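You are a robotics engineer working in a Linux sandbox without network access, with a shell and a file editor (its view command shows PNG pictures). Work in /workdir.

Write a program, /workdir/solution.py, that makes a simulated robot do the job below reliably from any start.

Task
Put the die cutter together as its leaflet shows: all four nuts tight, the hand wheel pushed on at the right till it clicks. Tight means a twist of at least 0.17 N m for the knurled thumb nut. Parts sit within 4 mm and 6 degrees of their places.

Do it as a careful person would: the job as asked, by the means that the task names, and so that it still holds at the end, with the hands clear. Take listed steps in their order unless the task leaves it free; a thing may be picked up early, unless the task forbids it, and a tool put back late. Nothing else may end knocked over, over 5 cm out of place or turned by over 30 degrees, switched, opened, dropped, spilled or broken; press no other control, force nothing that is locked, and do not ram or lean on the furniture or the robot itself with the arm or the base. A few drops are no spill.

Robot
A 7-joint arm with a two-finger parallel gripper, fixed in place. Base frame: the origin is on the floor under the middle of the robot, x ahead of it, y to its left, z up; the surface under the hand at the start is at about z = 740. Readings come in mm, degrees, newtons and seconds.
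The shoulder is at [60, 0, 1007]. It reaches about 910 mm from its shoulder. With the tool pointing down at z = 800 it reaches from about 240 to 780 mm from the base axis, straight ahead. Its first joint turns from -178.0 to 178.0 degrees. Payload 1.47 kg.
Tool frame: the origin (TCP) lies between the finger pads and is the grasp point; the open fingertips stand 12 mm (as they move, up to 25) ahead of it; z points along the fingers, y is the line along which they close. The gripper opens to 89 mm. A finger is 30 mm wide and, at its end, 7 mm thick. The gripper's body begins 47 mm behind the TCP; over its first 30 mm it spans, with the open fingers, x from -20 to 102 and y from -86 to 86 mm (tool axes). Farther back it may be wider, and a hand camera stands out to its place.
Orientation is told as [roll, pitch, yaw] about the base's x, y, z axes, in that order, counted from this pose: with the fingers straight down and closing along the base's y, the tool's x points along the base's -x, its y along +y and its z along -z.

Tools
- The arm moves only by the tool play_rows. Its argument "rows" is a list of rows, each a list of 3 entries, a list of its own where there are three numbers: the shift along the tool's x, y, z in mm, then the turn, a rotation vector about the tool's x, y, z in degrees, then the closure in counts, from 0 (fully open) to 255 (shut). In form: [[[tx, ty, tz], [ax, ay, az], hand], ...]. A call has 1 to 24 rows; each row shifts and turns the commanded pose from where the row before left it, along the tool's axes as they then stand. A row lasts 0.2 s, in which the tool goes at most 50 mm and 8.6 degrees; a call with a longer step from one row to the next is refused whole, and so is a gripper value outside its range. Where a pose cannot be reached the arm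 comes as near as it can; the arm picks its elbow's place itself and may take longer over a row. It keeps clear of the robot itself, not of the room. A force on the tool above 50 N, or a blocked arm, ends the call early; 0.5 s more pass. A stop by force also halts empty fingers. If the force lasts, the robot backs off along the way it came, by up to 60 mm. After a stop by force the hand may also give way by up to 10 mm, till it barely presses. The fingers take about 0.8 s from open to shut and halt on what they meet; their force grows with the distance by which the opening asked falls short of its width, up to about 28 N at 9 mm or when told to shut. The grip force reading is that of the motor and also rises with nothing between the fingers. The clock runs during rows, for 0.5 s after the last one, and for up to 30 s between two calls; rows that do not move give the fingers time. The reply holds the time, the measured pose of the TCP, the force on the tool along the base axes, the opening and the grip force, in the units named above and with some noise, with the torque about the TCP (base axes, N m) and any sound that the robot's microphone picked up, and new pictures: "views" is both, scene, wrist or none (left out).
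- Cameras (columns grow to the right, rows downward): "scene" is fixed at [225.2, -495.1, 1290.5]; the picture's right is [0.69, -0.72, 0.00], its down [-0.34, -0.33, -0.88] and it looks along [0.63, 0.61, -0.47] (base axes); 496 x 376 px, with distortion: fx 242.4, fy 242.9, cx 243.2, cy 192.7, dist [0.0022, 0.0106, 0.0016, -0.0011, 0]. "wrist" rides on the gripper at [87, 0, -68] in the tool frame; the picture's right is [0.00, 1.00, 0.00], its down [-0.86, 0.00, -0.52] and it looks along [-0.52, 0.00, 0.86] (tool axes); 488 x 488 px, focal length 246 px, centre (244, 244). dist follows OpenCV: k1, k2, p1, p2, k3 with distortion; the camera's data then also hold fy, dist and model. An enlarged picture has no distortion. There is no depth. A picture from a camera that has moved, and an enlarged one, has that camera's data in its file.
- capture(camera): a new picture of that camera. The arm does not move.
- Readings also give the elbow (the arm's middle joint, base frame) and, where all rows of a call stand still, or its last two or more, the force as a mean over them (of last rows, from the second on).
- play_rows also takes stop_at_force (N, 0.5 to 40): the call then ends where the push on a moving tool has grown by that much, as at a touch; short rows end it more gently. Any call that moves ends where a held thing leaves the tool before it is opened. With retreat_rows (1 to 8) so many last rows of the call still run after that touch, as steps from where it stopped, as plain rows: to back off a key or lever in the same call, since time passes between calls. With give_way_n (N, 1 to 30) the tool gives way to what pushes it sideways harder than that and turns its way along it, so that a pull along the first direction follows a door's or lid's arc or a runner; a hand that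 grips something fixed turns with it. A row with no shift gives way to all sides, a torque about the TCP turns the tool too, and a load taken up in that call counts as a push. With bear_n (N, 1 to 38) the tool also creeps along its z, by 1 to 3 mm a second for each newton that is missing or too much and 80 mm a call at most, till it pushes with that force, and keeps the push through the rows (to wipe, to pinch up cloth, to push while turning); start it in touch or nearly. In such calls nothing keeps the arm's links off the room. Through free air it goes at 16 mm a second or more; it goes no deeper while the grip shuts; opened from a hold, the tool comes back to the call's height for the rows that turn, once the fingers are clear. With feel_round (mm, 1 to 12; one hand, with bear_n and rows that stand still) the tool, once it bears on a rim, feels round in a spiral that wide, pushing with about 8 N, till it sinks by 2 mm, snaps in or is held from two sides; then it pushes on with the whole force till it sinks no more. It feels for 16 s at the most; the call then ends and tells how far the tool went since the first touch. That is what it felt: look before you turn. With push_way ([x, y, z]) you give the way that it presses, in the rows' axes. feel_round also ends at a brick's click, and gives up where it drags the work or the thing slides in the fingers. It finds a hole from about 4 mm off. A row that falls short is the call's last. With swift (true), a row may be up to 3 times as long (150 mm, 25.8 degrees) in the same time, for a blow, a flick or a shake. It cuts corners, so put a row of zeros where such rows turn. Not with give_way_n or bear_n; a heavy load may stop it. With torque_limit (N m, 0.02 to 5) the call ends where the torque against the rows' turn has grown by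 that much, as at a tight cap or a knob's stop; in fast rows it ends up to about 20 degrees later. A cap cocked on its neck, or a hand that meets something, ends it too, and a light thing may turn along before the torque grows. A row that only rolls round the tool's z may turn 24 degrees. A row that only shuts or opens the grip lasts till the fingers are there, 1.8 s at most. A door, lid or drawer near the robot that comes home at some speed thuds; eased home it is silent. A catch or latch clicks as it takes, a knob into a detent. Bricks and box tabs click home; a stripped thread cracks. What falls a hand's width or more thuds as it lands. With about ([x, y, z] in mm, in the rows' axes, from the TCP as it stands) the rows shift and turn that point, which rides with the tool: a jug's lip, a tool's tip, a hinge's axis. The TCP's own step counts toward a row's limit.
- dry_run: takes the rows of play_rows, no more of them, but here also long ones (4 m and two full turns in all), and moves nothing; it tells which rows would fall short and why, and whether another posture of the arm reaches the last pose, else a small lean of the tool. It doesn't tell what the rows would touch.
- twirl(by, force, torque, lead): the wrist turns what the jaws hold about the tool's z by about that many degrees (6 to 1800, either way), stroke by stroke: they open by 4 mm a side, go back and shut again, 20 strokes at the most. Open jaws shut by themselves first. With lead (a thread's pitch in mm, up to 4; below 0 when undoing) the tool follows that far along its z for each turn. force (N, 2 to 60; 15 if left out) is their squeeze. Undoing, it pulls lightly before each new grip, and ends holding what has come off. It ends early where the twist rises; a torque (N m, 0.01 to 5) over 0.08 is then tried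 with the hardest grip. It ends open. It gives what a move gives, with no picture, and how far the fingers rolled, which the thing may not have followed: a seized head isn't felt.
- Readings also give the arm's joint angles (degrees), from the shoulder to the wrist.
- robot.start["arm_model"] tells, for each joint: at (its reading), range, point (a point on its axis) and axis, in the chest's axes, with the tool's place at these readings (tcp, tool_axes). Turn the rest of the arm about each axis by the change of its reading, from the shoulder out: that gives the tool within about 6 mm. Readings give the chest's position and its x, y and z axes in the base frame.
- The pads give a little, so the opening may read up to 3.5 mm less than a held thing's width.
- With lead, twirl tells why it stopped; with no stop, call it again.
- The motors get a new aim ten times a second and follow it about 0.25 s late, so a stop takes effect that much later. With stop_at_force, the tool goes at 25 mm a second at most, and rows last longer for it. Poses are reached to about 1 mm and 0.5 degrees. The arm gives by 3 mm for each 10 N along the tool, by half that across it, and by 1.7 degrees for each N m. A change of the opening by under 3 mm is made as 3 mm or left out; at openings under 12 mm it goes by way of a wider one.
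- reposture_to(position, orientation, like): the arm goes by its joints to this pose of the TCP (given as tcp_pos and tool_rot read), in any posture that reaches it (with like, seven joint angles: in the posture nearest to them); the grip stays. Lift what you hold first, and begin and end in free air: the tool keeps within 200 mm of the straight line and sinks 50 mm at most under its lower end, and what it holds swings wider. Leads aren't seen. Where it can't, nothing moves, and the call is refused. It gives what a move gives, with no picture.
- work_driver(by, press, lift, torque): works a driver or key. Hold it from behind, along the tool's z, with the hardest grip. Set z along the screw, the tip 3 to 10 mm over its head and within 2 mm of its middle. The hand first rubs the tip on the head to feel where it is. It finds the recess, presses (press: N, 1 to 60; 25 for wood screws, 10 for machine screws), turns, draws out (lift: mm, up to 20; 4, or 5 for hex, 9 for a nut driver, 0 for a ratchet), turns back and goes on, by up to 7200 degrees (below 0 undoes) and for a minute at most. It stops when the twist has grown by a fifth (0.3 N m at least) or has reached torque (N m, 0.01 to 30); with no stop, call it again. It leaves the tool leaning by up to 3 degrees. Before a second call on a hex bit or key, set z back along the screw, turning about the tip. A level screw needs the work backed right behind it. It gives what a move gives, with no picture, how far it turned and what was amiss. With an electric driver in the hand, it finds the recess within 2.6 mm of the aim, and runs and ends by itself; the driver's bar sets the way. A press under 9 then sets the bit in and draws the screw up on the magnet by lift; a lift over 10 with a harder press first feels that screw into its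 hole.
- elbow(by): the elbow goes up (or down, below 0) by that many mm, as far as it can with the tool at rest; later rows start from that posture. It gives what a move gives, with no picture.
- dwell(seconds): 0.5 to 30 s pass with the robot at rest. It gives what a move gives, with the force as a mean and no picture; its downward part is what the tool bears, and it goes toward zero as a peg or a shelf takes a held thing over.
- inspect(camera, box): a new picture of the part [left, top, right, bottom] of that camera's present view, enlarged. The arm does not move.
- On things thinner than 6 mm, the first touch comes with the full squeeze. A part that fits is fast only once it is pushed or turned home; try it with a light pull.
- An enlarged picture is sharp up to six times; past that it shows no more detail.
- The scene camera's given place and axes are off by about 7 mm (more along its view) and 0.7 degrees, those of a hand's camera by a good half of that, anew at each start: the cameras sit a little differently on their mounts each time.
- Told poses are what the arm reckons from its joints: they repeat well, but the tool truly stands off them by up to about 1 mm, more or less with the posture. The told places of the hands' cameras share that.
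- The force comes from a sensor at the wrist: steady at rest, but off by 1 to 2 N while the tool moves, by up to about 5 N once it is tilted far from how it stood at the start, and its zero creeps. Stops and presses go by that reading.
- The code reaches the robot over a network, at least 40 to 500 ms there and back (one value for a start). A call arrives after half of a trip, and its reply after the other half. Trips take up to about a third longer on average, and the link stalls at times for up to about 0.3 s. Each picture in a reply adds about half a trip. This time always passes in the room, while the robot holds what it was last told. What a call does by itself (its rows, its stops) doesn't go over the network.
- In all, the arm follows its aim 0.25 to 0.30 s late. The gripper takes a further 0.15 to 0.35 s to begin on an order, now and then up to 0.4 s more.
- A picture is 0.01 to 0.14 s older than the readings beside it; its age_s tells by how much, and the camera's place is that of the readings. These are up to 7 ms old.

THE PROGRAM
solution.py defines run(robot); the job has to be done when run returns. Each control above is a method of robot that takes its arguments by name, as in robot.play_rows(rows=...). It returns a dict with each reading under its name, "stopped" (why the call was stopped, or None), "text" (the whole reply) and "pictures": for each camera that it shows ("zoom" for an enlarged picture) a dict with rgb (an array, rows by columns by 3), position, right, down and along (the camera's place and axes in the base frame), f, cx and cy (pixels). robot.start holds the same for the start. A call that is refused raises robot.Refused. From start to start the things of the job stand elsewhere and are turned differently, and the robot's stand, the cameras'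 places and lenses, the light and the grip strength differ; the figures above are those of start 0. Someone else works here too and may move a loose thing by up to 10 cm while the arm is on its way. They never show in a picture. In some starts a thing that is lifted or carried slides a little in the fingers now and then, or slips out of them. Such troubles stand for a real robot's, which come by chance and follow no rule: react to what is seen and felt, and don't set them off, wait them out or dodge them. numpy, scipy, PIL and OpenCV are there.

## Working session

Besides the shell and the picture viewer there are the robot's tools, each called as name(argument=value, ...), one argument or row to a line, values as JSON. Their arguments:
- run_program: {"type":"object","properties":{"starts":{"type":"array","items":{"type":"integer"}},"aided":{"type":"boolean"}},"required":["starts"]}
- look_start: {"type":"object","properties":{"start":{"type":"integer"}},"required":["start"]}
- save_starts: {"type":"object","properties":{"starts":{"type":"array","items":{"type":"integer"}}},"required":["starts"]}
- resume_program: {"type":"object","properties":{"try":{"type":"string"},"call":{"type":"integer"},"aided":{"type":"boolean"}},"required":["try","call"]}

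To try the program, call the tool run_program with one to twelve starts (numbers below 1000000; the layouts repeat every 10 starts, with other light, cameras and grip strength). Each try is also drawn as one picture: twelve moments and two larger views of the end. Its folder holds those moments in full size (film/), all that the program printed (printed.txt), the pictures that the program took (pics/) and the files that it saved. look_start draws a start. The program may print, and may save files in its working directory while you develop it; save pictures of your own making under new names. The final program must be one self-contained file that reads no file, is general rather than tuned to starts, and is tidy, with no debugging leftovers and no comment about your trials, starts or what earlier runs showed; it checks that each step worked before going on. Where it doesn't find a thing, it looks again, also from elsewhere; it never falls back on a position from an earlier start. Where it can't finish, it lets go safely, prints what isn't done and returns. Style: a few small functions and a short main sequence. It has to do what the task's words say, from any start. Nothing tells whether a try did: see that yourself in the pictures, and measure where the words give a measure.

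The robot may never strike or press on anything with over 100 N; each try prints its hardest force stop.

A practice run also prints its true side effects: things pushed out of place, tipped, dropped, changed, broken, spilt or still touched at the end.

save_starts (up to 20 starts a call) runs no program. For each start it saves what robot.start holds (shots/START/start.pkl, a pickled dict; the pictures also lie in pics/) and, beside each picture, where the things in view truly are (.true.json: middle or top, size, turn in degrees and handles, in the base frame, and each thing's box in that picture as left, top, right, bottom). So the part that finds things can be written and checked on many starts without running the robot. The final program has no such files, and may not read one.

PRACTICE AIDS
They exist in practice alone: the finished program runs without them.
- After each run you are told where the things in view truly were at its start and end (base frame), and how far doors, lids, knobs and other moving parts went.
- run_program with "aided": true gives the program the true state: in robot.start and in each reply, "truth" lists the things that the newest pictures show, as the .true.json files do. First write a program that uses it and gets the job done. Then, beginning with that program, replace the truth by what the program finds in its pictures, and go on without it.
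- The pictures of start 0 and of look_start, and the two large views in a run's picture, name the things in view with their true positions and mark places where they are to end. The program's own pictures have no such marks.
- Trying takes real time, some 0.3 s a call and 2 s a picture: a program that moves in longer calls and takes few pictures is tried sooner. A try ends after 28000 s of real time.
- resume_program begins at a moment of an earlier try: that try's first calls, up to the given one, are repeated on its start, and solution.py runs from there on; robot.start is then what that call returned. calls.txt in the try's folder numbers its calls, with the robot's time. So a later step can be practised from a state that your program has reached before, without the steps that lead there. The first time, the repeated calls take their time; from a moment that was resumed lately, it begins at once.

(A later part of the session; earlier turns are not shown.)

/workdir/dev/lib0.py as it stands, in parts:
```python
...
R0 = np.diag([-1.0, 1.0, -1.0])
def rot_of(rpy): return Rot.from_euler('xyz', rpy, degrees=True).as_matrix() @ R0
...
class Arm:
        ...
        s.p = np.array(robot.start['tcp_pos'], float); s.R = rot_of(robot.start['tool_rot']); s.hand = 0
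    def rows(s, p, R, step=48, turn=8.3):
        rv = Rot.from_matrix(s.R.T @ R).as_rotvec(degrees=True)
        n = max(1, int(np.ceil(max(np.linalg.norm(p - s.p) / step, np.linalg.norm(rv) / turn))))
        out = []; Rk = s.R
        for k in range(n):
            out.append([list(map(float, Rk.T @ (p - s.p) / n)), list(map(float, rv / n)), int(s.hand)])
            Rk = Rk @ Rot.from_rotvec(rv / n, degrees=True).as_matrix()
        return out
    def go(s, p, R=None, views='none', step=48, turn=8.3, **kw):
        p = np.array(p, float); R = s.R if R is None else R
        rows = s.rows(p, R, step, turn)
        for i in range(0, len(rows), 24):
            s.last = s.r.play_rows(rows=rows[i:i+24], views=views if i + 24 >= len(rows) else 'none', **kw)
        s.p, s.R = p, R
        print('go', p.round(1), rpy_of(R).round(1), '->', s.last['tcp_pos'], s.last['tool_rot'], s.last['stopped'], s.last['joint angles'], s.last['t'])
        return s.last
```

View /workdir/tmp/m2.png

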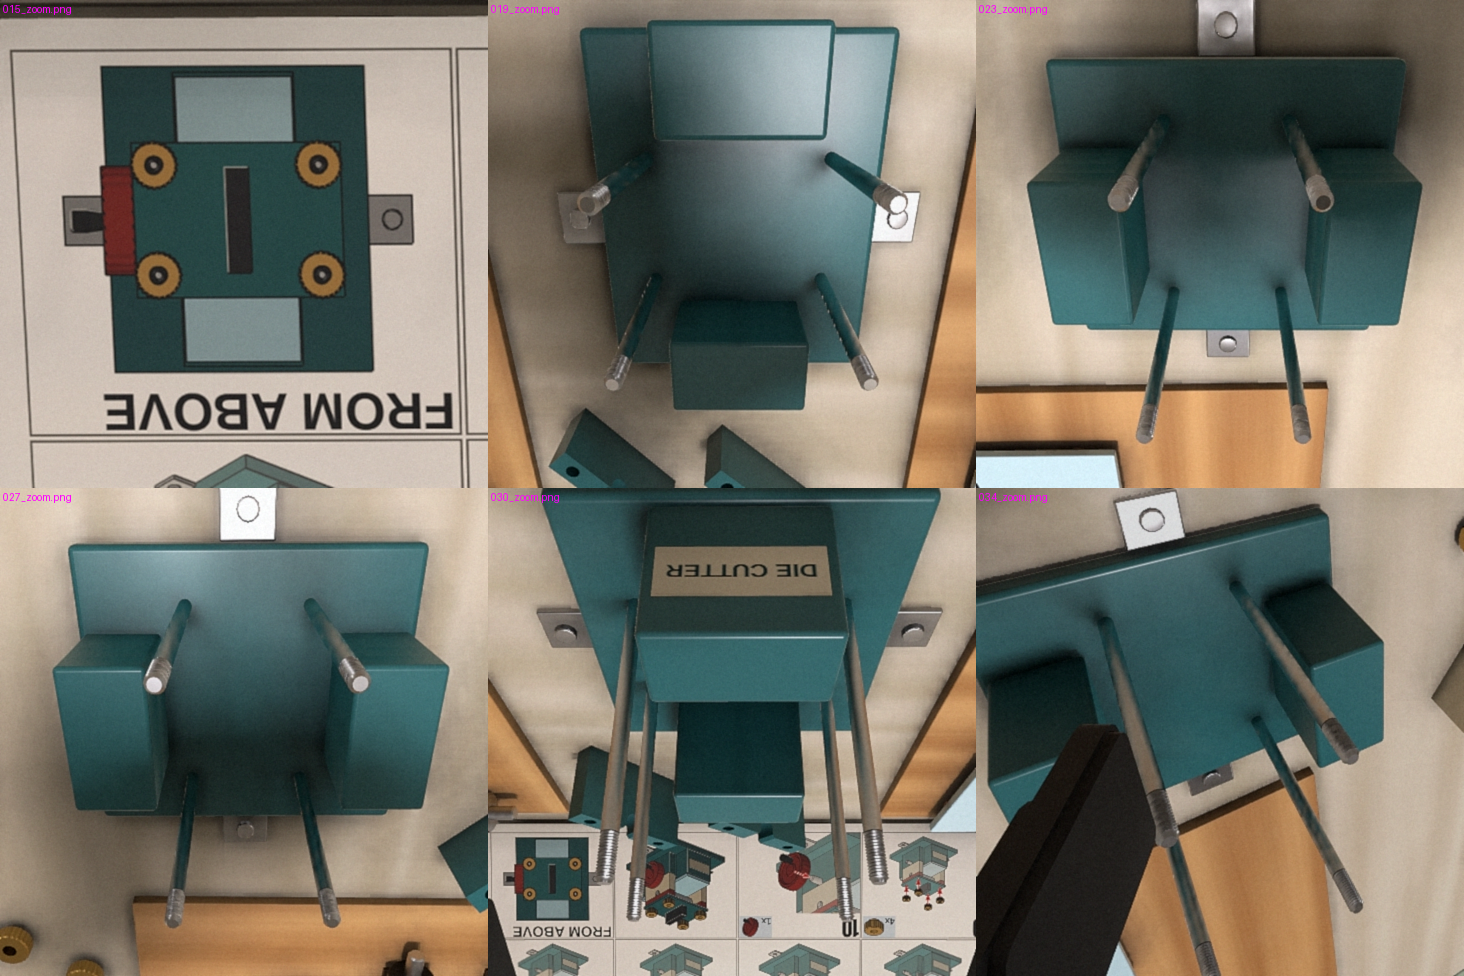

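```bash
cd /workdir; cat > dev/geo.py <<'EOF'
import json, numpy as np, cv2
from PIL import Image
def load(path):
    d=json.load(open(path+'.json'))
    for k in ('position','right','down','along'): d[k]=np.array(d[k],float)
    d['rgb']=np.array(Image.open(path+'.png').convert('RGB'))
    return d
def ray(p,uv):
    d=p['along']+p['right']*(uv[0]-p['cx'])/p['f']+p['down']*(uv[1]-p['cy'])/p['f']
    return d/np.linalg.norm(d)
def tri(obs):
    A=np.zeros((3,3));b=np.zeros(3)
    for p,uv in obs:
        d=ray(p,uv);M=np.eye(3)-np.outer(d,d);A+=M;b+=M@p['position']
    X=np.linalg.solve(A,b)
    return X,[float(np.linalg.norm(np.cross(X-p['position'],ray(p,uv))).round(1)) for p,uv in obs]
def onz(p,uv,z):
    d=ray(p,uv);return p['position']+d*(z-p['position'][2])/d[2]
def proj(p,P):
    d=np.asarray(P,float)-p['position'];z=d@p['along']
    return np.stack([p['cx']+p['f']*(d@p['right'])/z,p['cy']+p['f']*(d@p['down'])/z],-1)
EOF
python3 -c "
import sys;sys.path.insert(0,'dev')
from geo import *
np.set_printoptions(precision=1,suppress=True)
P='runs/004_start0/pics/'
a,b,c,d=[load(P+n+'_zoom') for n in ('019','023','027','030')]
print('studs')
print(tri([(a,(98,204)),(b,(347,203)),(c,(173,434))]))
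print(tri([(a,(409,202)),(b,(327,438)),(c,(154,196))]))
print(tri([(a,(124,384)),(b,(144,202)),(c,(333,433))]))
print(tri([(a,(381,383)),(b,(168,438)),(c,(360,195))]))
print('base top corners')
print(tri([(a,(92,28)),(b,(431,59))]))
print(tri([(a,(411,28)),(c,(69,57))]))
print(tri([(b,(72,59)),(c,(386,326))]))
print(tri([(b,(112,329)),(c,(428,55))]))
print('pedestal')
print(tri([(a,(160,20)),(b,(446,184)),(c,(77,320))]))
print(tri([(a,(346,20)),(b,(420,324)),(c,(54,180))]))
print(tri([(a,(166,138)),(b,(351,184)),(c,(156,320))]))
print(tri([(a,(182,343)),(b,(145,184)),(c,(340,320))]))
print(tri([(a,(185,409)),(b,(52,184)),(c,(419,320))]))
print(tri([(a,(316,409)),(b,(77,324)),(c,(448,178))]))
"

```

```text
studs
(array([537.6,  -9.7, 870.9]), [0.8, 2.0, 2.2])
(array([537.2,  72.4, 871. ]), [1.3, 1.8, 2.3])
(array([591.9,  -9.3, 870.6]), [0.8, 2.3, 2.1])
(array([591.4,  72.6, 871.4]), [1.1, 1.9, 2.2])
base top corners
(array([487.8, -33.7, 752.6]), [1.7, 1.7])
(array([491.2,  96.4, 758. ]), [1.8, 1.8])
(array([639.8, -34.2, 756.1]), [2.6, 2.6])
(array([639.2,  95.7, 757.5]), [2.2, 2.2])
pedestal
(array([492.8,   2. , 812.4]), [1.4, 2.1, 2.5])
(array([493. ,  60.7, 812.7]), [1.6, 1.7, 2.5])
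(array([526.4,   1.8, 812.2]), [1.1, 1.1, 1.9])
(array([602.7,   2.4, 813.5]), [1.2, 2.5, 2.1])
(array([635.9,   2.2, 813.5]), [0.7, 1.7, 1.7])
(array([636.1,  61.4, 813.5]), [1.6, 1.7, 2.1])
```

```bash
cd /workdir; cat >> dev/lib0.py <<'EOF'
def proj(pic, P):
    d = np.array(P, float) - pic['position']
    z = d @ pic['along']
    return np.array([pic['cx'] + pic['f'] * (d @ pic['right']) / z, pic['cy'] + pic['f'] * (d @ pic['down']) / z]), z
CAM_P = np.array([87., 0, -68]); CAM_R = np.array([[0, 1, 0], [-0.8547, 0, -0.5192], [-0.5192, 0, 0.8547]]).T
def wrist_cam(r):
    R = rot_of(r['tool_rot']); C = R @ CAM_R
    return dict(position=np.array(r['tcp_pos']) + R @ CAM_P, right=C[:, 0], down=C[:, 1], along=C[:, 2], f=245.8, cx=244, cy=244)
LOG = []
def zoom(a, P, mm, tag='', camera='wrist'):
    pic = wrist_cam(a.last) if camera == 'wrist' else a.r.start['pictures']['scene']
    c, z = proj(pic, P); h = min(244, max(30, pic['f'] * mm / z / 2))
    H, W = (488, 488) if camera == 'wrist' else (376, 496)
    c = np.clip(c, h, [W - h, H - h])
    r = a.r.inspect(camera=camera, box=[float(c[0]-h), float(c[1]-h), float(c[0]+h), float(c[1]+h)])
    LOG.append(dict(tag=tag, pic=r['pictures']['zoom'], last={k: v for k, v in a.last.items() if k != 'pictures'}, truth=r.get('truth'), keys=list(r.keys())))
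    return r
def save(): pickle.dump(LOG, open('log.pkl', 'wb'))
def aim(a, P, yaw, dist, tilt=0, off=20):
    """camera at dist from P, which lies off degrees from the tool's z"""
    R = Rot.from_euler('z', yaw, degrees=True).as_matrix() @ R0 @ Rot.from_euler('y', -tilt, degrees=True).as_matrix()
    d = R @ np.array([-np.sin(np.radians(off)), 0, np.cos(np.radians(off))])
    return a.go(np.array(P) - d * dist - R @ CAM_P, R)
def home(a, p=(500, 0, 1000), yaw=180):
    a.last = a.r.reposture_to(position=list(p), orientation=[0, 0, yaw], like=[0, 0, 0, 110, 0, 70, 180 - yaw])
    a.p = np.array(p, float); a.R = rot_of([0, 0, yaw]); print(a.last['text'])
def sync(a):
    a.p = np.array(a.last['tcp_pos']); a.R = rot_of(a.last['tool_rot'])
def grip(a, h, n=1):
    a.hand = h
    a.last = a.r.play_rows(rows=[[[0,0,0],[0,0,0],h]]*n, views='none')
    print('grip', h, a.last['width'], a.last['grasp_force'], a.last['t']); return a.last
EOF
cat dev/lib0.py > solution.py; cat >> solution.py <<'EOF'
import time
def touch(a, x, y, z0, z1):
    a.go([x, y, 920]); a.go([x, y, z0]); r = a.go([x, y, z1], step=1.5, stop_at_force=3)
    print(r['text'])
    r = a.last = a.r.play_rows(rows=[[[0,0,0],[0,0,0],a.hand]]*2, views='none'); print('still', r['tcp_pos'], r['wrist_force'])
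    sync(a); a.go([x, y, 920], rot_of([0,0,180]))
def run(robot):
    a = Arm(robot); home(a)
    for yaw, tilt in ((180, 0), (135, 0), (90, 0), (90, 25), (180, 25), (225, 0), (270, 0), (270, 25), (180, -20)):
        aim(a, [565, 31, 800], yaw, 240, tilt); zoom(a, [565, 31, 800], 200, 'base')
    a.go([500, 0, 1000], rot_of([0,0,180]))
    for tag, P, yaws in (('short', [391, 95, 760], (146, 190, 236)), ('cap', [342, 358, 746], (212, 122)), ('nut', [398, 3, 747], (180, 90)),
                         ('wheel', [595, -182, 775], (90, 180, 270)), ('roller', [667, -180, 762], (90, 180)), ('steel', [732, -174, 762], (90,)), ('tall', [707, -41, 763], (132, 90)),
                         ('plate', [701, 204, 759], (90, 270)), ('bridge', [735, 298, 761], (90, 270))):
        for yaw in yaws:
            aim(a, P, yaw, 240, 0, 35); zoom(a, P, dict(nut=50, wheel=90, plate=170, bridge=150, roller=140, steel=140).get(tag, 105), tag)
    a.go([420, -150, 1000], rot_of([0,0,180]))
    for h in (0, 30, 60, 100, 140, 170, 190, 210, 230, 255, 200, 100, 0): grip(a, h)
    for yaw in (135, 45):
        a.go([520, -200, 1100], rot_of([0,0,yaw]))
        for h in (0, 200):
            grip(a, h); zoom(a, [520, -200, 1190], 330, 'gripper', 'scene')
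    a.go([450, -60, 950], rot_of([0,0,180])); grip(a, 255)
    touch(a, 450, -60, 780, 755)
    touch(a, 510, 31, 850, 820)
    touch(a, 565, 31, 795, 765)
    touch(a, 537.5, -9.5, 905, 885)
    touch(a, 560, 250, 790, 760)
    save()
EOF
```

```text
(no output)
```

run_program(
  starts=[0],
  aided=true,
)

```text
start 0: the program ran to its end; ended at 173 s after 109 calls; force stops 2, the hardest at 50 N; side effects: none; picture: runs/005_start0/film.png
truly, at the start (base frame, mm): tall bearing block middle [717.0, 44.0, 763.0], turned 137.0 degrees; tall bearing block middle [707.0, -41.0, 763.0], turned -48.0 degrees; short bearing block middle [582.0, 503.0, 758.0], turned 83.0 degrees; short bearing block middle [391.0, 95.0, 758.0], turned -34.0 degrees; bearing cap middle [641.0, 382.0, 754.0], turned 143.0 degrees; bearing cap middle [342.0, 358.0, 746.0], turned -148.0 degrees; cutting plate middle [701.0, 204.0, 759.0], turned -89.0 degrees; top bridge middle [748.0, 298.0, 761.0], turned -175.0 degrees; black drive roller middle [667.0, -180.0, 762.0], turned -1.0 degrees; steel top roller middle [732.0, -174.0, 762.0], turned -1.0 degrees; hand wheel middle [595.0, -182.0, 775.0], turned -73.0 degrees; knurled thumb nut middle [398.0, 3.0, 747.0], turned -134.0 degrees; knurled thumb nut middle [421.0, -127.0, 747.0], turned -94.0 degrees; knurled thumb nut middle [525.0, -202.0, 755.0], turned 89.0 degrees; knurled thumb nut middle [462.0, -156.0, 747.0], turned -12.0 degrees; wide parts board middle [640.0, 278.0, 748.0], turned -89.0 degrees
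truly, at the end (base frame, mm): tall bearing block middle [717.0, 44.0, 763.0], turned 137.0 degrees; tall bearing block middle [707.0, -41.0, 763.0], turned -48.0 degrees; short bearing block middle [582.0, 503.0, 758.0], turned 83.0 degrees; short bearing block middle [391.0, 95.0, 758.0], turned -34.0 degrees; bearing cap middle [641.0, 382.0, 754.0], turned 143.0 degrees; bearing cap middle [342.0, 358.0, 746.0], turned -148.0 degrees; cutting plate middle [701.0, 204.0, 759.0], turned -89.0 degrees; top bridge middle [755.0, 295.0, 761.0], turned -174.0 degrees; black drive roller middle [667.0, -180.0, 762.0], turned -1.0 degrees; steel top roller middle [732.0, -174.0, 762.0], turned -1.0 degrees; hand wheel middle [595.0, -182.0, 775.0], turned -73.0 degrees; knurled thumb nut middle [398.0, 3.0, 747.0], turned -134.0 degrees; knurled thumb nut middle [421.0, -127.0, 747.0], turned -94.0 degrees; knurled thumb nut middle [525.0, -202.0, 755.0], turned 89.0 degrees; knurled thumb nut middle [462.0, -156.0, 747.0], turned -12.0 degrees; wide parts board middle [640.0, 278.0, 748.0], turned -89.0 degrees
> [538.3, -9.6, 904.9] [0.0, -0.1, -180.0] None [58.5, 11.8, -62.1, 120.6, 12.8, 54.7, -10.7] 154.9
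go [537.5  -9.5 885. ] [  0.   0. 180.] -> [538.2, -9.6, 887.5] [0.0, -0.2, -179.9] stopped in row 14: the force on the tool changed by as much as was asked; the commanded pose now lies on the row's line, as far along as the tool got [56.6, 14.0, -60.3, 121.7, 15.4, 52.4, -12.6] 158.7
t: 158.7
tcp_pos: [538.2, -9.6, 887.5]
tool_rot: [0.0, -0.2, -179.9]
wrist_force: [-0.2, 0.4, 0.0]
wrist_torque: [-0.06, -0.03, 0.0]
width: 0.0
grasp_force: 21.9
joint angles: [56.6, 14.0, -60.3, 121.7, 15.4, 52.4, -12.6]
elbow: [150.9, 55.0, 1285.1]
joints allow a turn about the tool's z of: [220.0, -170.0]
chest position: [-0.0, 0.0, 1006.9]
chest axes: [[1.0, 0.0, 0.0], [0.0, 1.0, 0.0], [0.0, 0.0, 1.0]]
stops so far: 2, the hardest at 50 N
stopped in row 14: the force on the tool changed by as much as was asked; the commanded pose now lies on the row's line, as far along as the tool got
still [538.3, -9.6, 887.5] [-0.1, 0.3, 0.0]
go [537.5  -9.5 920. ] [  0.   0. 180.] -> [537.2, -9.4, 920.0] [0.0, 0.0, -179.9] None [59.3, 9.1, -62.6, 119.7, 9.7, 56.5, -8.5] 161.1
go [560. 250. 920.] [  0.   0. 180.] -> [559.9, 249.9, 920.1] [0.1, -0.1, 179.9] None [67.5, 27.1, -48.9, 99.0, 22.3, 64.3, 11.9] 163.2
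go [560. 250. 790.] [  0.   0. 180.] -> [559.3, 250.5, 790.8] [0.0, -0.1, -180.0] None [62.5, 38.1, -41.0, 105.2, 32.5, 49.1, 5.5] 165.4
go [560. 250. 760.] [  0.   0. 180.] -> [559.1, 250.6, 772.6] [0.0, -0.2, -180.0] stopped in row 15: the force on the tool changed by as much as was asked; the commanded pose now lies on the row's line, as far along as the tool got [61.4, 39.9, -39.3, 105.3, 33.8, 47.2, 4.7] 169.2
t: 169.2
tcp_pos: [559.1, 250.6, 772.6]
tool_rot: [0.0, -0.2, -180.0]
wrist_force: [-0.7, 0.1, 0.8]
wrist_torque: [-0.03, -0.04, -0.01]
width: 0.0
grasp_force: 22.0
joint angles: [61.4, 39.9, -39.3, 105.3, 33.8, 47.2, 4.7]
elbow: [194.0, 177.2, 1205.9]
joints allow a turn about the tool's z of: [190.0, -240.0]
chest position: [-0.0, 0.0, 1006.9]
chest axes: [[1.0, 0.0, 0.0], [0.0, 1.0, 0.0], [0.0, 0.0, 1.0]]
stops so far: 2, the hardest at 50 N
stopped in row 15: the force on the tool changed by as much as was asked; the commanded pose now lies on the row's line, as far along as the tool got
still [559.2, 250.6, 772.6] [-0.4, 0.2, 0.2]
go [560. 250. 920.] [  0.   0. 180.] -> [559.9, 249.8, 919.2] [0.0, -0.1, -180.0] None [66.9, 26.9, -48.2, 99.2, 22.1, 64.0, 11.9] 172.9
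```

```bash
cd /workdir; grep -E "^(go|grip|still)" runs/005_start0/printed.txt | cut -c1-260; ls runs/005_start0
```

```text
go [560.1  31.  957.5] [  0.   0. 180.] -> [560.6, 31.2, 958.3] [0.1, 0.1, -180.0] None [6.9, 6.5, -3.4, 110.7, 0.3, 62.8, 3.3] 5.3
go [561.5  34.5 957.5] [  0.   0. 135.] -> [561.2, 35.0, 957.8] [0.0, 0.2, 134.9] None [9.1, 6.6, -5.2, 110.7, 0.5, 62.6, 48.7] 7.8
go [565.   35.9 957.5] [ 0.  0. 90.] -> [565.3, 36.0, 957.9] [-0.2, 0.1, 89.7] None [11.2, 7.4, -7.4, 109.7, 0.9, 62.9, 93.7] 10.4
go [565.  -31.1 944.8] [  0. -25.  90.] -> [565.6, -29.7, 945.6] [0.0, -25.0, 90.3] None [-7.2, 12.2, -6.9, 107.0, 27.5, 69.8, 64.0] 12.7
go [627.1  31.  944.8] [  0. -25. 180.] -> [626.5, 31.4, 945.6] [-0.1, -24.9, -179.7] None [0.5, 48.2, 4.7, 48.4, -1.8, 108.3, 3.9] 16.3
go [561.5  27.5 957.5] [   0.    0. -135.] -> [560.9, 27.7, 957.2] [-0.1, 0.1, -134.9] None [-7.4, 6.7, 10.9, 110.6, -1.3, 62.8, -41.0] 19.0
go [565.   26.1 957.5] [  0.   0. -90.] -> [564.5, 25.8, 957.5] [-0.2, -0.1, -89.9] None [-9.5, 7.5, 13.1, 109.6, -2.0, 63.3, -85.7] 21.6
go [565.   93.1 944.8] [  0. -25. -90.] -> [565.6, 92.7, 945.4] [0.1, -24.8, -90.3] None [5.6, 16.2, 16.6, 101.8, -28.6, 74.7, -57.2] 23.8
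go [506.5  31.  946.3] [  0.  20. 180.] -> [506.2, 30.8, 946.7] [0.0, 20.1, 179.9] None [-4.7, -15.3, 9.0, 143.3, 1.5, 31.8, 3.4] 27.6
go [ 500.    0. 1000.] [  0.   0. 180.] -> [499.8, 0.0, 999.6] [0.0, 0.1, -179.8] None [-6.3, -6.9, 6.0, 119.1, 0.8, 67.7, -0.8] 29.5
go [433.   66.7 888.6] [  0.   0. 146.] -> [432.5, 66.8, 888.8] [-0.2, 0.1, 146.0] None [-4.2, -11.6, 14.1, 142.8, 3.8, 48.4, 41.2] 31.4
go [440.9 103.8 888.6] [   0.    0. -170.] -> [440.3, 103.7, 888.3] [0.1, -0.1, -169.8] None [2.0, -8.3, 13.2, 139.6, 2.4, 48.6, 3.2] 34.0
go [419.3 137.  888.6] [   0.    0. -124.] -> [417.9, 136.9, 888.2] [-0.2, -0.1, -124.1] None [8.5, -10.3, 12.2, 141.6, 3.0, 48.7, -37.4] 36.5
go [385.  384.8 874.6] [   0.    0. -148.] -> [384.8, 385.0, 873.9] [0.2, -0.1, -148.2] None [24.5, 14.2, 26.8, 117.1, -8.4, 50.6, 24.1] 39.1
go [368.8 315.  874.6] [  0.   0. 122.] -> [368.0, 314.5, 874.4] [0.0, -0.2, 122.1] None [26.4, 1.8, 19.2, 131.4, -0.5, 46.9, 103.9] 42.6
go [448.7   3.  875.6] [  0.   0. 180.] -> [448.4, 1.7, 875.6] [-0.2, 0.1, -179.8] None [9.0, -8.0, -8.8, 141.9, -1.4, 45.9, 1.1] 45.4
go [398.  -47.7 875.6] [ 0.  0. 90.] -> [397.6, -47.5, 875.4] [-0.2, 0.2, 90.1] None [-5.3, -17.3, -2.6, 151.0, -1.3, 46.1, 82.9] 49.0
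go [ 595.  -232.7  903.6] [ 0.  0. 90.] -> [595.6, -231.7, 904.1] [-0.1, 0.1, 90.3] None [-14.8, 25.1, -10.3, 94.6, 4.9, 60.6, 63.1] 52.4
go [ 645.7 -182.   903.6] [  0.   0. 180.] -> [645.4, -181.8, 903.3] [0.0, -0.1, -179.9] None [-21.1, 31.1, 5.0, 85.1, -2.9, 64.1, -15.7] 56.7
go [ 595.  -131.3  903.6] [  0.   0. -90.] -> [594.2, -130.7, 903.0] [-0.2, -0.2, -89.8] None [-31.2, 19.7, 19.8, 103.5, -8.0, 58.2, -98.4] 60.5
go [ 667.  -230.7  890.6] [ 0.  0. 90.] -> [667.3, -230.3, 890.5] [0.1, 0.0, 90.2] None [-13.7, 40.3, -10.5, 72.8, 7.3, 67.7, 65.3] 66.2
go [ 717.7 -180.   890.6] [  0.   0. 180.] -> [717.7, -179.9, 890.3] [0.1, -0.1, -179.6] None [-18.2, 49.1, 5.5, 57.4, -4.4, 73.8, -13.7] 69.9
go [ 732.  -224.7  890.6] [ 0.  0. 90.] -> [732.1, -224.4, 890.4] [-0.1, -0.1, 90.2] None [-15.7, 62.3, -8.8, 34.2, 7.9, 83.8, 69.1] 73.8
go [740.9 -78.6 891.6] [  0.   0. 132.] -> [739.9, -78.3, 891.8] [-0.1, 0.1, 132.2] None [-5.3, 49.6, -2.3, 56.2, 1.8, 74.1, 40.5] 76.4
go [707.  -91.7 891.6] [ 0.  0. 90.] -> [706.5, -91.7, 892.3] [-0.1, 0.0, 90.3] None [-1.3, 40.8, -10.2, 71.6, 7.2, 68.0, 77.9] 79.0
go [701.  153.3 887.6] [ 0.  0. 90.] -> [700.2, 152.6, 887.2] [-0.1, 0.2, 90.1] None [17.0, 42.1, -5.4, 69.8, 3.7, 68.2, 101.5] 81.5
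go [701.  254.7 887.6] [  0.   0. -90.] -> [699.3, 207.8, 886.9] [-0.1, 0.0, -3.6] None [51.3, 78.0, -92.9, 58.5, 81.1, 98.6, 175.4] 85.5
go [735.  247.3 889.6] [ 0.  0. 90.] -> [699.7, 206.6, 887.0] [-0.1, 0.0, -3.6] None [50.8, 81.1, -98.3, 58.2, 86.6, 101.7, 175.2] 87.0
go [735.  348.7 889.6] [  0.   0. -90.] -> [699.7, 206.7, 886.8] [0.0, 0.1, -3.6] None [50.8, 81.1, -98.2, 58.2, 86.6, 101.7, 175.2] 88.6
go [ 420. -150. 1000.] [  0.   0. 180.] -> [699.7, 206.7, 886.8] [0.0, 0.1, -3.6] None [50.8, 81.1, -98.2, 58.2, 86.6, 101.7, 175.2] 90.1
grip 0 88.8 0.1 91.2
grip 30 78.8 0.0 92.9
grip 60 68.0 0.0 94.1
grip 100 54.0 0.0 95.6
grip 140 40.0 0.1 97.1
grip 170 30.0 0.1 98.5
grip 190 22.8 0.0 100.0
grip 210 16.0 0.1 101.5
grip 230 8.0 0.1 103.0
grip 255 0.0 21.8 104.4
grip 200 18.8 0.2 106.1
grip 100 54.0 0.1 107.8
grip 0 88.8 0.0 109.4
go [ 520. -200. 1100.] [  0.   0. 135.] -> [698.9, 207.6, 887.8] [0.0, 0.1, -3.6] None [50.9, 81.0, -98.3, 58.3, 86.5, 101.8, 175.2] 110.5
grip 0 88.8 0.1 111.6
grip 200 19.2 0.1 114.0
go [ 520. -200. 1100.] [ 0.  0. 45.] -> [698.8, 207.6, 887.6] [-0.1, 0.1, -4.0] None [50.9, 80.9, -98.2, 58.3, 86.4, 101.7, 175.6] 115.5
grip 0 88.8 0.0 117.4
grip 200 18.8 0.1 119.7
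go [450. -60. 950.] [  0.   0. 180.] -> [725.9, 276.1, 815.6] [-0.1, 0.0, 61.1] None [33.3, 85.2, -90.7, 21.6, 88.9, 94.7, 130.5] 122.8
grip 255 0.0 22.2 124.5
go [450. -60. 920.] [  0.   0. 180.] -> [726.7, 275.0, 785.4] [0.0, 0.0, 61.0] None [37.2, 87.8, -90.3, 28.4, 89.2, 92.1, 127.7] 126.4
go [450. -60. 780.] [  0.   0. 180.] -> [728.0, 276.8, 777.8] [-0.2, 0.0, 61.1] stopped in row 2: the force on the tool passed its limit at 50 N (the readings are from after the stop); the commanded pose is now the measured one [32.7, 78.4, -42.3, 29.0, 42.0, 
go [450. -60. 755.] [  0.   0. 180.] -> [727.7, 276.2, 777.7] [-0.1, 0.0, 61.1] stopped in row 2: the force on the tool changed by as much as was asked; the commanded pose now lies on the row's line, as far along as the tool got [33.1, 77.9, -42.4, 30.2, 42.1,
still [727.7, 276.6, 777.7] [-0.2, 0.3, 0.2]
go [450. -60. 920.] [  0.   0. 180.] -> [450.4, -58.6, 918.3] [0.1, 0.5, 179.8] None [52.0, -21.2, -57.3, 136.6, -21.4, 56.6, 8.8] 135.7
go [510.  31. 920.] [  0.   0. 180.] -> [509.3, 31.3, 918.9] [0.0, 0.2, -179.9] None [63.6, -1.2, -59.4, 126.0, -1.4, 54.4, 4.9] 138.0
go [510.  31. 850.] [  0.   0. 180.] -> [510.3, 29.7, 849.0] [0.0, 0.1, -180.0] None [61.4, 11.9, -58.4, 130.2, 14.5, 44.3, -7.0] 139.2
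go [510.  31. 820.] [  0.   0. 180.] -> [509.7, 30.3, 831.0] [0.0, 0.1, -179.9] stopped in row 14: the force on the tool changed by as much as was asked; the commanded pose now lies on the row's line, as far along as the tool got [59.1, 14.7, -55.7, 131.1, 18.
still [509.7, 30.4, 831.0] [-0.1, 0.1, 0.3]
go [510.  31. 920.] [  0.   0. 180.] -> [510.0, 31.9, 919.7] [0.0, 0.3, -179.9] None [65.7, -1.3, -61.4, 125.9, -1.5, 54.4, 5.1] 145.4
go [565.  31. 920.] [  0.   0. 180.] -> [565.1, 31.1, 919.9] [0.0, 0.1, -179.9] None [57.1, 16.9, -58.0, 113.0, 16.7, 58.9, -8.6] 146.8
go [565.  31. 795.] [  0.   0. 180.] -> [565.2, 33.4, 816.6] [-0.1, -0.1, -179.5] stopped in row 3: the force on the tool passed its limit at 50 N (the readings are from after the stop); the commanded pose is now the measured one [49.9, 28.1, -49.1, 117.9, 29.
go [565.  31. 765.] [  0.   0. 180.] -> [565.1, 32.5, 816.5] [0.0, -0.1, -179.4] stopped in row 2: the force on the tool changed by as much as was asked; the commanded pose now lies on the row's line, as far along as the tool got [49.8, 28.1, -49.1, 117.9, 29.
still [565.2, 32.3, 816.6] [0.0, 0.2, 0.2]
go [565.  31. 920.] [  0.   0. 180.] -> [565.1, 31.5, 920.3] [0.0, 0.0, -179.9] None [56.0, 16.5, -56.7, 112.8, 16.0, 59.0, -8.1] 152.4
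go [537.5  -9.5 920. ] [  0.   0. 180.] -> [537.2, -8.8, 919.8] [0.0, -0.1, -179.8] None [57.3, 8.7, -60.4, 119.6, 9.1, 56.5, -8.1] 153.7
go [537.5  -9.5 905. ] [  0.   0. 180.] -> [538.3, -9.6, 904.9] [0.0, -0.1, -180.0] None [58.5, 11.8, -62.1, 120.6, 12.8, 54.7, -10.7] 154.9
go [537.5  -9.5 885. ] [  0.   0. 180.] -> [538.2, -9.6, 887.5] [0.0, -0.2, -179.9] stopped in row 14: the force on the tool changed by as much as was asked; the commanded pose now lies on the row's line, as far along as the tool got [56.6, 14.0, -60.3, 121.7,
still [538.3, -9.6, 887.5] [-0.1, 0.3, 0.0]
go [537.5  -9.5 920. ] [  0.   0. 180.] -> [537.2, -9.4, 920.0] [0.0, 0.0, -179.9] None [59.3, 9.1, -62.6, 119.7, 9.7, 56.5, -8.5] 161.1
go [560. 250. 920.] [  0.   0. 180.] -> [559.9, 249.9, 920.1] [0.1, -0.1, 179.9] None [67.5, 27.1, -48.9, 99.0, 22.3, 64.3, 11.9] 163.2
go [560. 250. 790.] [  0.   0. 180.] -> [559.3, 250.5, 790.8] [0.0, -0.1, -180.0] None [62.5, 38.1, -41.0, 105.2, 32.5, 49.1, 5.5] 165.4
go [560. 250. 760.] [  0.   0. 180.] -> [559.1, 250.6, 772.6] [0.0, -0.2, -180.0] stopped in row 15: the force on the tool changed by as much as was asked; the commanded pose now lies on the row's line, as far along as the tool got [61.4, 39.9, -39.3, 105.3, 3
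still [559.2, 250.6, 772.6] [-0.4, 0.2, 0.2]
go [560. 250. 920.] [  0.   0. 180.] -> [559.9, 249.8, 919.2] [0.0, -0.1, -180.0] None [66.9, 26.9, -48.2, 99.2, 22.1, 64.0, 11.9] 172.9
calls.txt
film
film.png
log.pkl
pics
printed.txt
solution.py
```

```bash
cd /workdir; cat > dev/logm.py <<'EOF'
import sys,pickle,numpy as np
from PIL import Image, ImageDraw
def logm(L,idx,out,cols=3,size=488):
    rows=(len(idx)+cols-1)//cols
    M=Image.new('RGB',(size*cols,size*rows))
    for k,i in enumerate(idx):
        im=Image.fromarray(L[i]['pic']['rgb']);im=im.resize((size,int(size*im.height/im.width)),Image.LANCZOS)
        ImageDraw.Draw(im).text((3,3),f"{i} {L[i]['tag']}",fill=(255,0,255));M.paste(im,(k%cols*size,k//cols*size))
    M.save(out)
if __name__=='__main__':
    L=pickle.load(open(sys.argv[1],'rb'));print(len(L))
    logm(L,[i for i in eval(sys.argv[2]) if i<len(L)],'tmp/m.png',int(sys.argv[3]) if len(sys.argv)>3 else 3,int(sys.argv[4]) if len(sys.argv)>4 else 488)
EOF
python3 dev/logm.py runs/005_start0/log.pkl "range(9,25)" 4 400; python3 -c "
import pickle;L=pickle.load(open('runs/005_start0/log.pkl','rb'));print(L[0]['keys'],L[0]['truth'])"
```

```text
32
['stopped', 'text', '2.35 times; it has an f, cx and cy of its own', 'truth', 'pictures'] [{'name': 'tall bearing block', 'centre': [717.0, 44.0, 763.0], 'size': [14.0, 76.0, 46.0], 'yaw': 137.0, 'tilt': 0, 'foot_top_z': [740.0, 786.0]}, {'name': 'tall bearing block', 'centre': [707.0, -41.0, 763.0], 'size': [14.0, 76.0, 46.0], 'yaw': -48.0, 'tilt': 0, 'foot_top_z': [740.0, 786.0]}, {'name': 'short bearing block', 'centre': [582.0, 503.0, 758.0], 'size': [14.0, 76.0, 37.0], 'yaw': 83.0, 'tilt': 0, 'foot_top_z': [740.0, 777.0]}, {'name': 'short bearing block', 'centre': [391.0, 95.0, 758.0], 'size': [14.0, 76.0,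 37.0], 'yaw': -34.0, 'tilt': 0, 'foot_top_z': [740.0, 777.0]}, {'name': 'bearing cap', 'centre': [641.0, 382.0, 754.0], 'size': [14.0, 76.0, 12.0], 'yaw': 143.0, 'tilt': 0, 'foot_top_z': [748.0, 760.0]}, {'name': 'bearing cap', 'centre': [342.0, 358.0, 746.0], 'size': [14.0, 76.0, 12.0], 'yaw': -148.0, 'tilt': 0, 'foot_top_z': [740.0, 752.0]}, {'name': 'cutting plate', 'centre': [701.0, 204.0, 759.0], 'size': [58.0, 140.0, 6.0], 'yaw': -89.0, 'tilt': 0, 'foot_top_z': [756.0, 762.0]}, {'name': 'top bridge', 'centre': [748.0, 298.0, 761.0], 'size': [104.0, 76.0, 27.0], 'yaw': -175.0, 'tilt': 0, 'foot_top_z': [748.0, 775.0]}, {'name': 'black drive roller', 'centre': [667.0, -180.0, 762.0], 'size': [28.0, 28.0, 113.0], 'yaw': -1.0, 'tilt': 90, 'foot_top_z': [747.0, 777.0]}, {'name': 'steel top roller', 'centre': [732.0, -174.0, 762.0], 'size': [28.0, 28.0, 98.0], 'yaw': -1.0, 'tilt': 90, 'foot_top_z': [747.0, 777.0]}, {'name': 'hand wheel', 'centre': [595.0, -182.0, 775.0], 'size': [54.0, 54.0, 32.0], 'yaw': -73.0, 'tilt': 86, 'foot_top_z': [746.0, 804.0]}, {'name': 'knurled thumb nut', 'centre': [398.0, 3.0, 747.0], 'size': [23.0, 22.0, 14.0], 'yaw': -134.0, 'tilt': 0, 'foot_top_z': [740.0, 754.0]}, {'name': 'knurled thumb nut', 'centre': [421.0, -127.0, 747.0], 'size': [23.0, 22.0, 14.0], 'yaw': -94.0, 'tilt': 0, 'foot_top_z': [740.0, 754.0]}, {'name': 'knurled thumb nut', 'centre': [525.0, -202.0, 755.0], 'size': [23.0, 22.0, 14.0], 'yaw': 89.0, 'tilt': 0, 'foot_top_z': [748.0, 762.0]}, {'name': 'knurled thumb nut', 'centre': [462.0, -156.0, 747.0], 'size': [23.0, 22.0, 14.0], 'yaw': -12.0, 'tilt': 0, 'foot_top_z': [740.0, 754.0]}, {'name': 'narrow parts board', 'centre': [632.0, -182.0, 745.0], 'size': [170.0, 270.0, 11.0], 'yaw': -91.0, 'tilt': 0, 'foot_top_z': [740.0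, 751.0]}]
```

View /workdir/tmp/m.png

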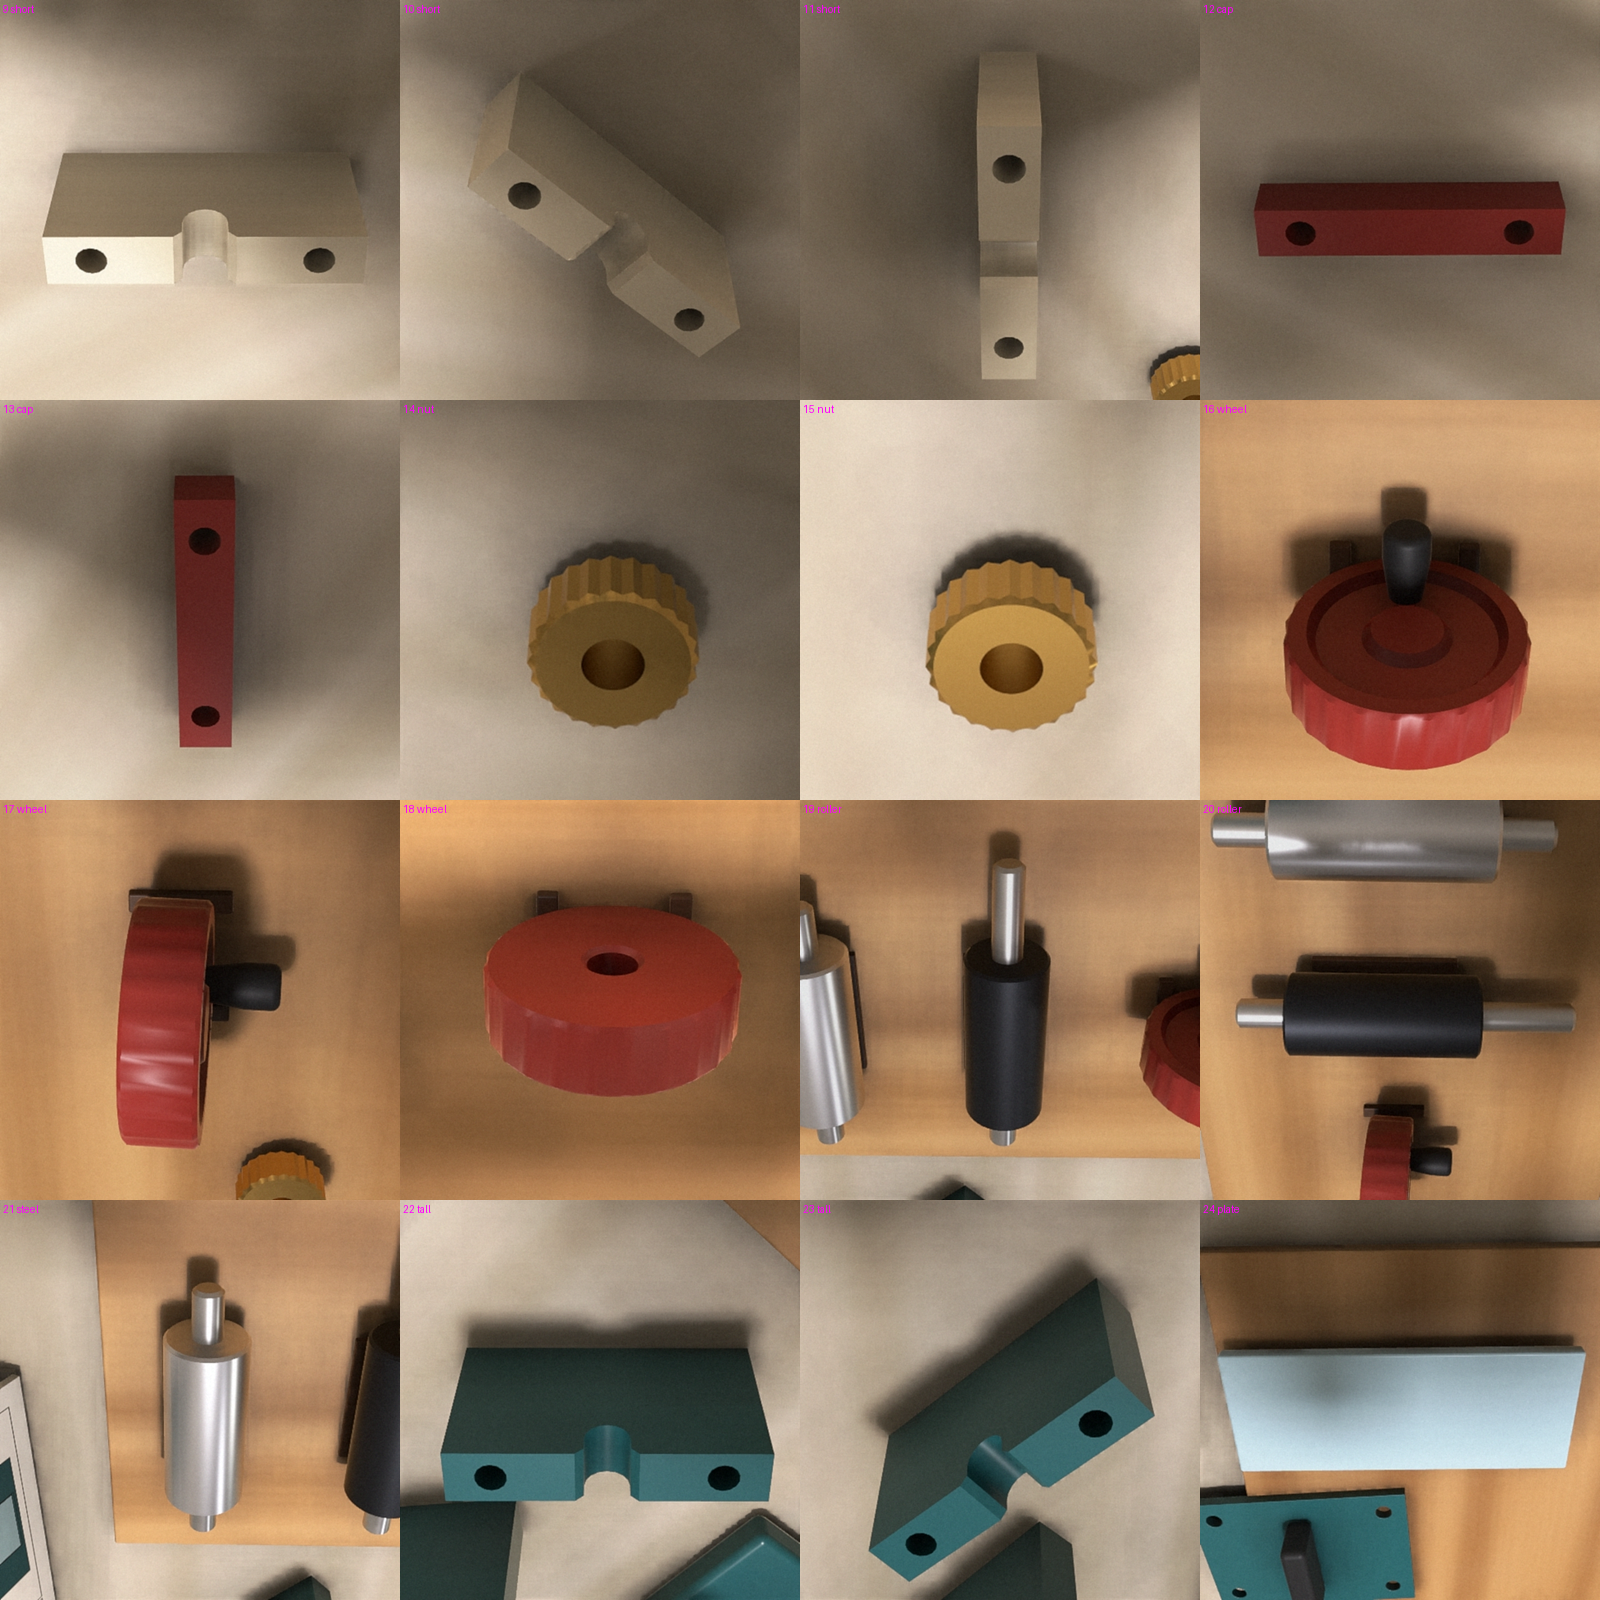

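```bash
cd /workdir; python3 - <<'EOF'
s=open('dev/lib0.py').read()
old=s[s.index("    def rows(s"):s.index("    def go(s")]
new='''    def rows(s, p, R, step=48, turn=8.0):
        def split(p, R):
            ax = np.cross([0, 0, -1], R[:, 2]); n = np.linalg.norm(ax)
            sw = ax / max(n, 1e-9) * np.degrees(np.arctan2(n, -R[2, 2]))
            F = Rot.from_rotvec(-sw, degrees=True).as_matrix() @ R @ R0.T
            az = np.degrees(np.arctan2(p[1], p[0] - 60))
            return np.r_[p, sw, (np.degrees(np.arctan2(F[1, 0], F[0, 0])) - az) % 360 + az]
        a, b = split(s.p, s.R), split(p, R)
        n = max(1, int(np.ceil(max(np.linalg.norm(p - s.p) / step, np.linalg.norm((b - a)[3:]) / turn))))
        out = []; pk, Rk = s.p, s.R
        for k in range(1, n + 1):
            q = a + (b - a) * k / n
            Rn = (Rot.from_rotvec(q[3:6], degrees=True) * Rot.from_euler('z', q[6], degrees=True)).as_matrix() @ R0
            out.append([(Rk.T @ (q[:3] - pk)).tolist(), Rot.from_matrix(Rk.T @ Rn).as_rotvec(degrees=True).tolist(), int(s.hand)])
            pk, Rk = q[:3], Rn
        return out
'''
s=s.replace(old,new).replace("step=48, turn=8.3, **kw","step=48, turn=8.0, **kw")
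s=s.replace("        return s.last\n","        if not s.last['stopped'] and np.linalg.norm(p - s.last['tcp_pos']) > 8: raise RuntimeError('short')\n        return s.last\n",1)
open('dev/lib0.py','w').write(s)
EOF
cat dev/lib0.py > solution.py; cat >> solution.py <<'EOF'
def probe(a, dx, dy, hand, zmin=800):
    """stud (537.5,-9.5) at tool (dx,dy); yaw 180: tool x = +x, tool y = -y"""
    x, y = 591.5 - dx, 72.5 + dy
    a.go([x, y, 920], rot_of([0,0,180]))
    if a.hand != hand: grip(a, hand)
    a.go([x, y, 895]); r = a.go([x, y, zmin], step=4, stop_at_force=3)
    print('PROBE', dx, dy, hand, r['tcp_pos'], r['stopped'] is not None, r['wrist_force'], r['wrist_torque'])
    sync(a); a.go([x, y, 920], rot_of([0,0,180]))
def run(robot):
    a = Arm(robot); home(a)
    for yaw in (134, 44, 314):
        a.go([480, -250, 1130], rot_of([0,0,yaw]))
        for h in (0, 200):
            grip(a, h); zoom(a, [480, -250, 1230], 330, 'gripper', 'scene')
    a.go([480, -250, 1130], rot_of([0,0,180]))
    for yaw in (134, 44):
        R = Rot.from_rotvec(np.array([0.6943, -0.7197, 0]) * -30, degrees=True).as_matrix() @ rot_of([0,0,yaw])
        a.go([400, -320, 1110], R)
        for h in (0, 200):
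            grip(a, h); zoom(a, a.p - R[:, 2] * 45, 200, 'gripper', 'scene')
    a.go([480, 0, 1000], rot_of([0,0,180]))
    for dx, dy in ((27, -41), (27, 0), (45, 0), (70, 0), (90, 0), (27, -82)):
        probe(a, dx, dy, 200, 790)
    save()
EOF
```

```text
(no output)
```

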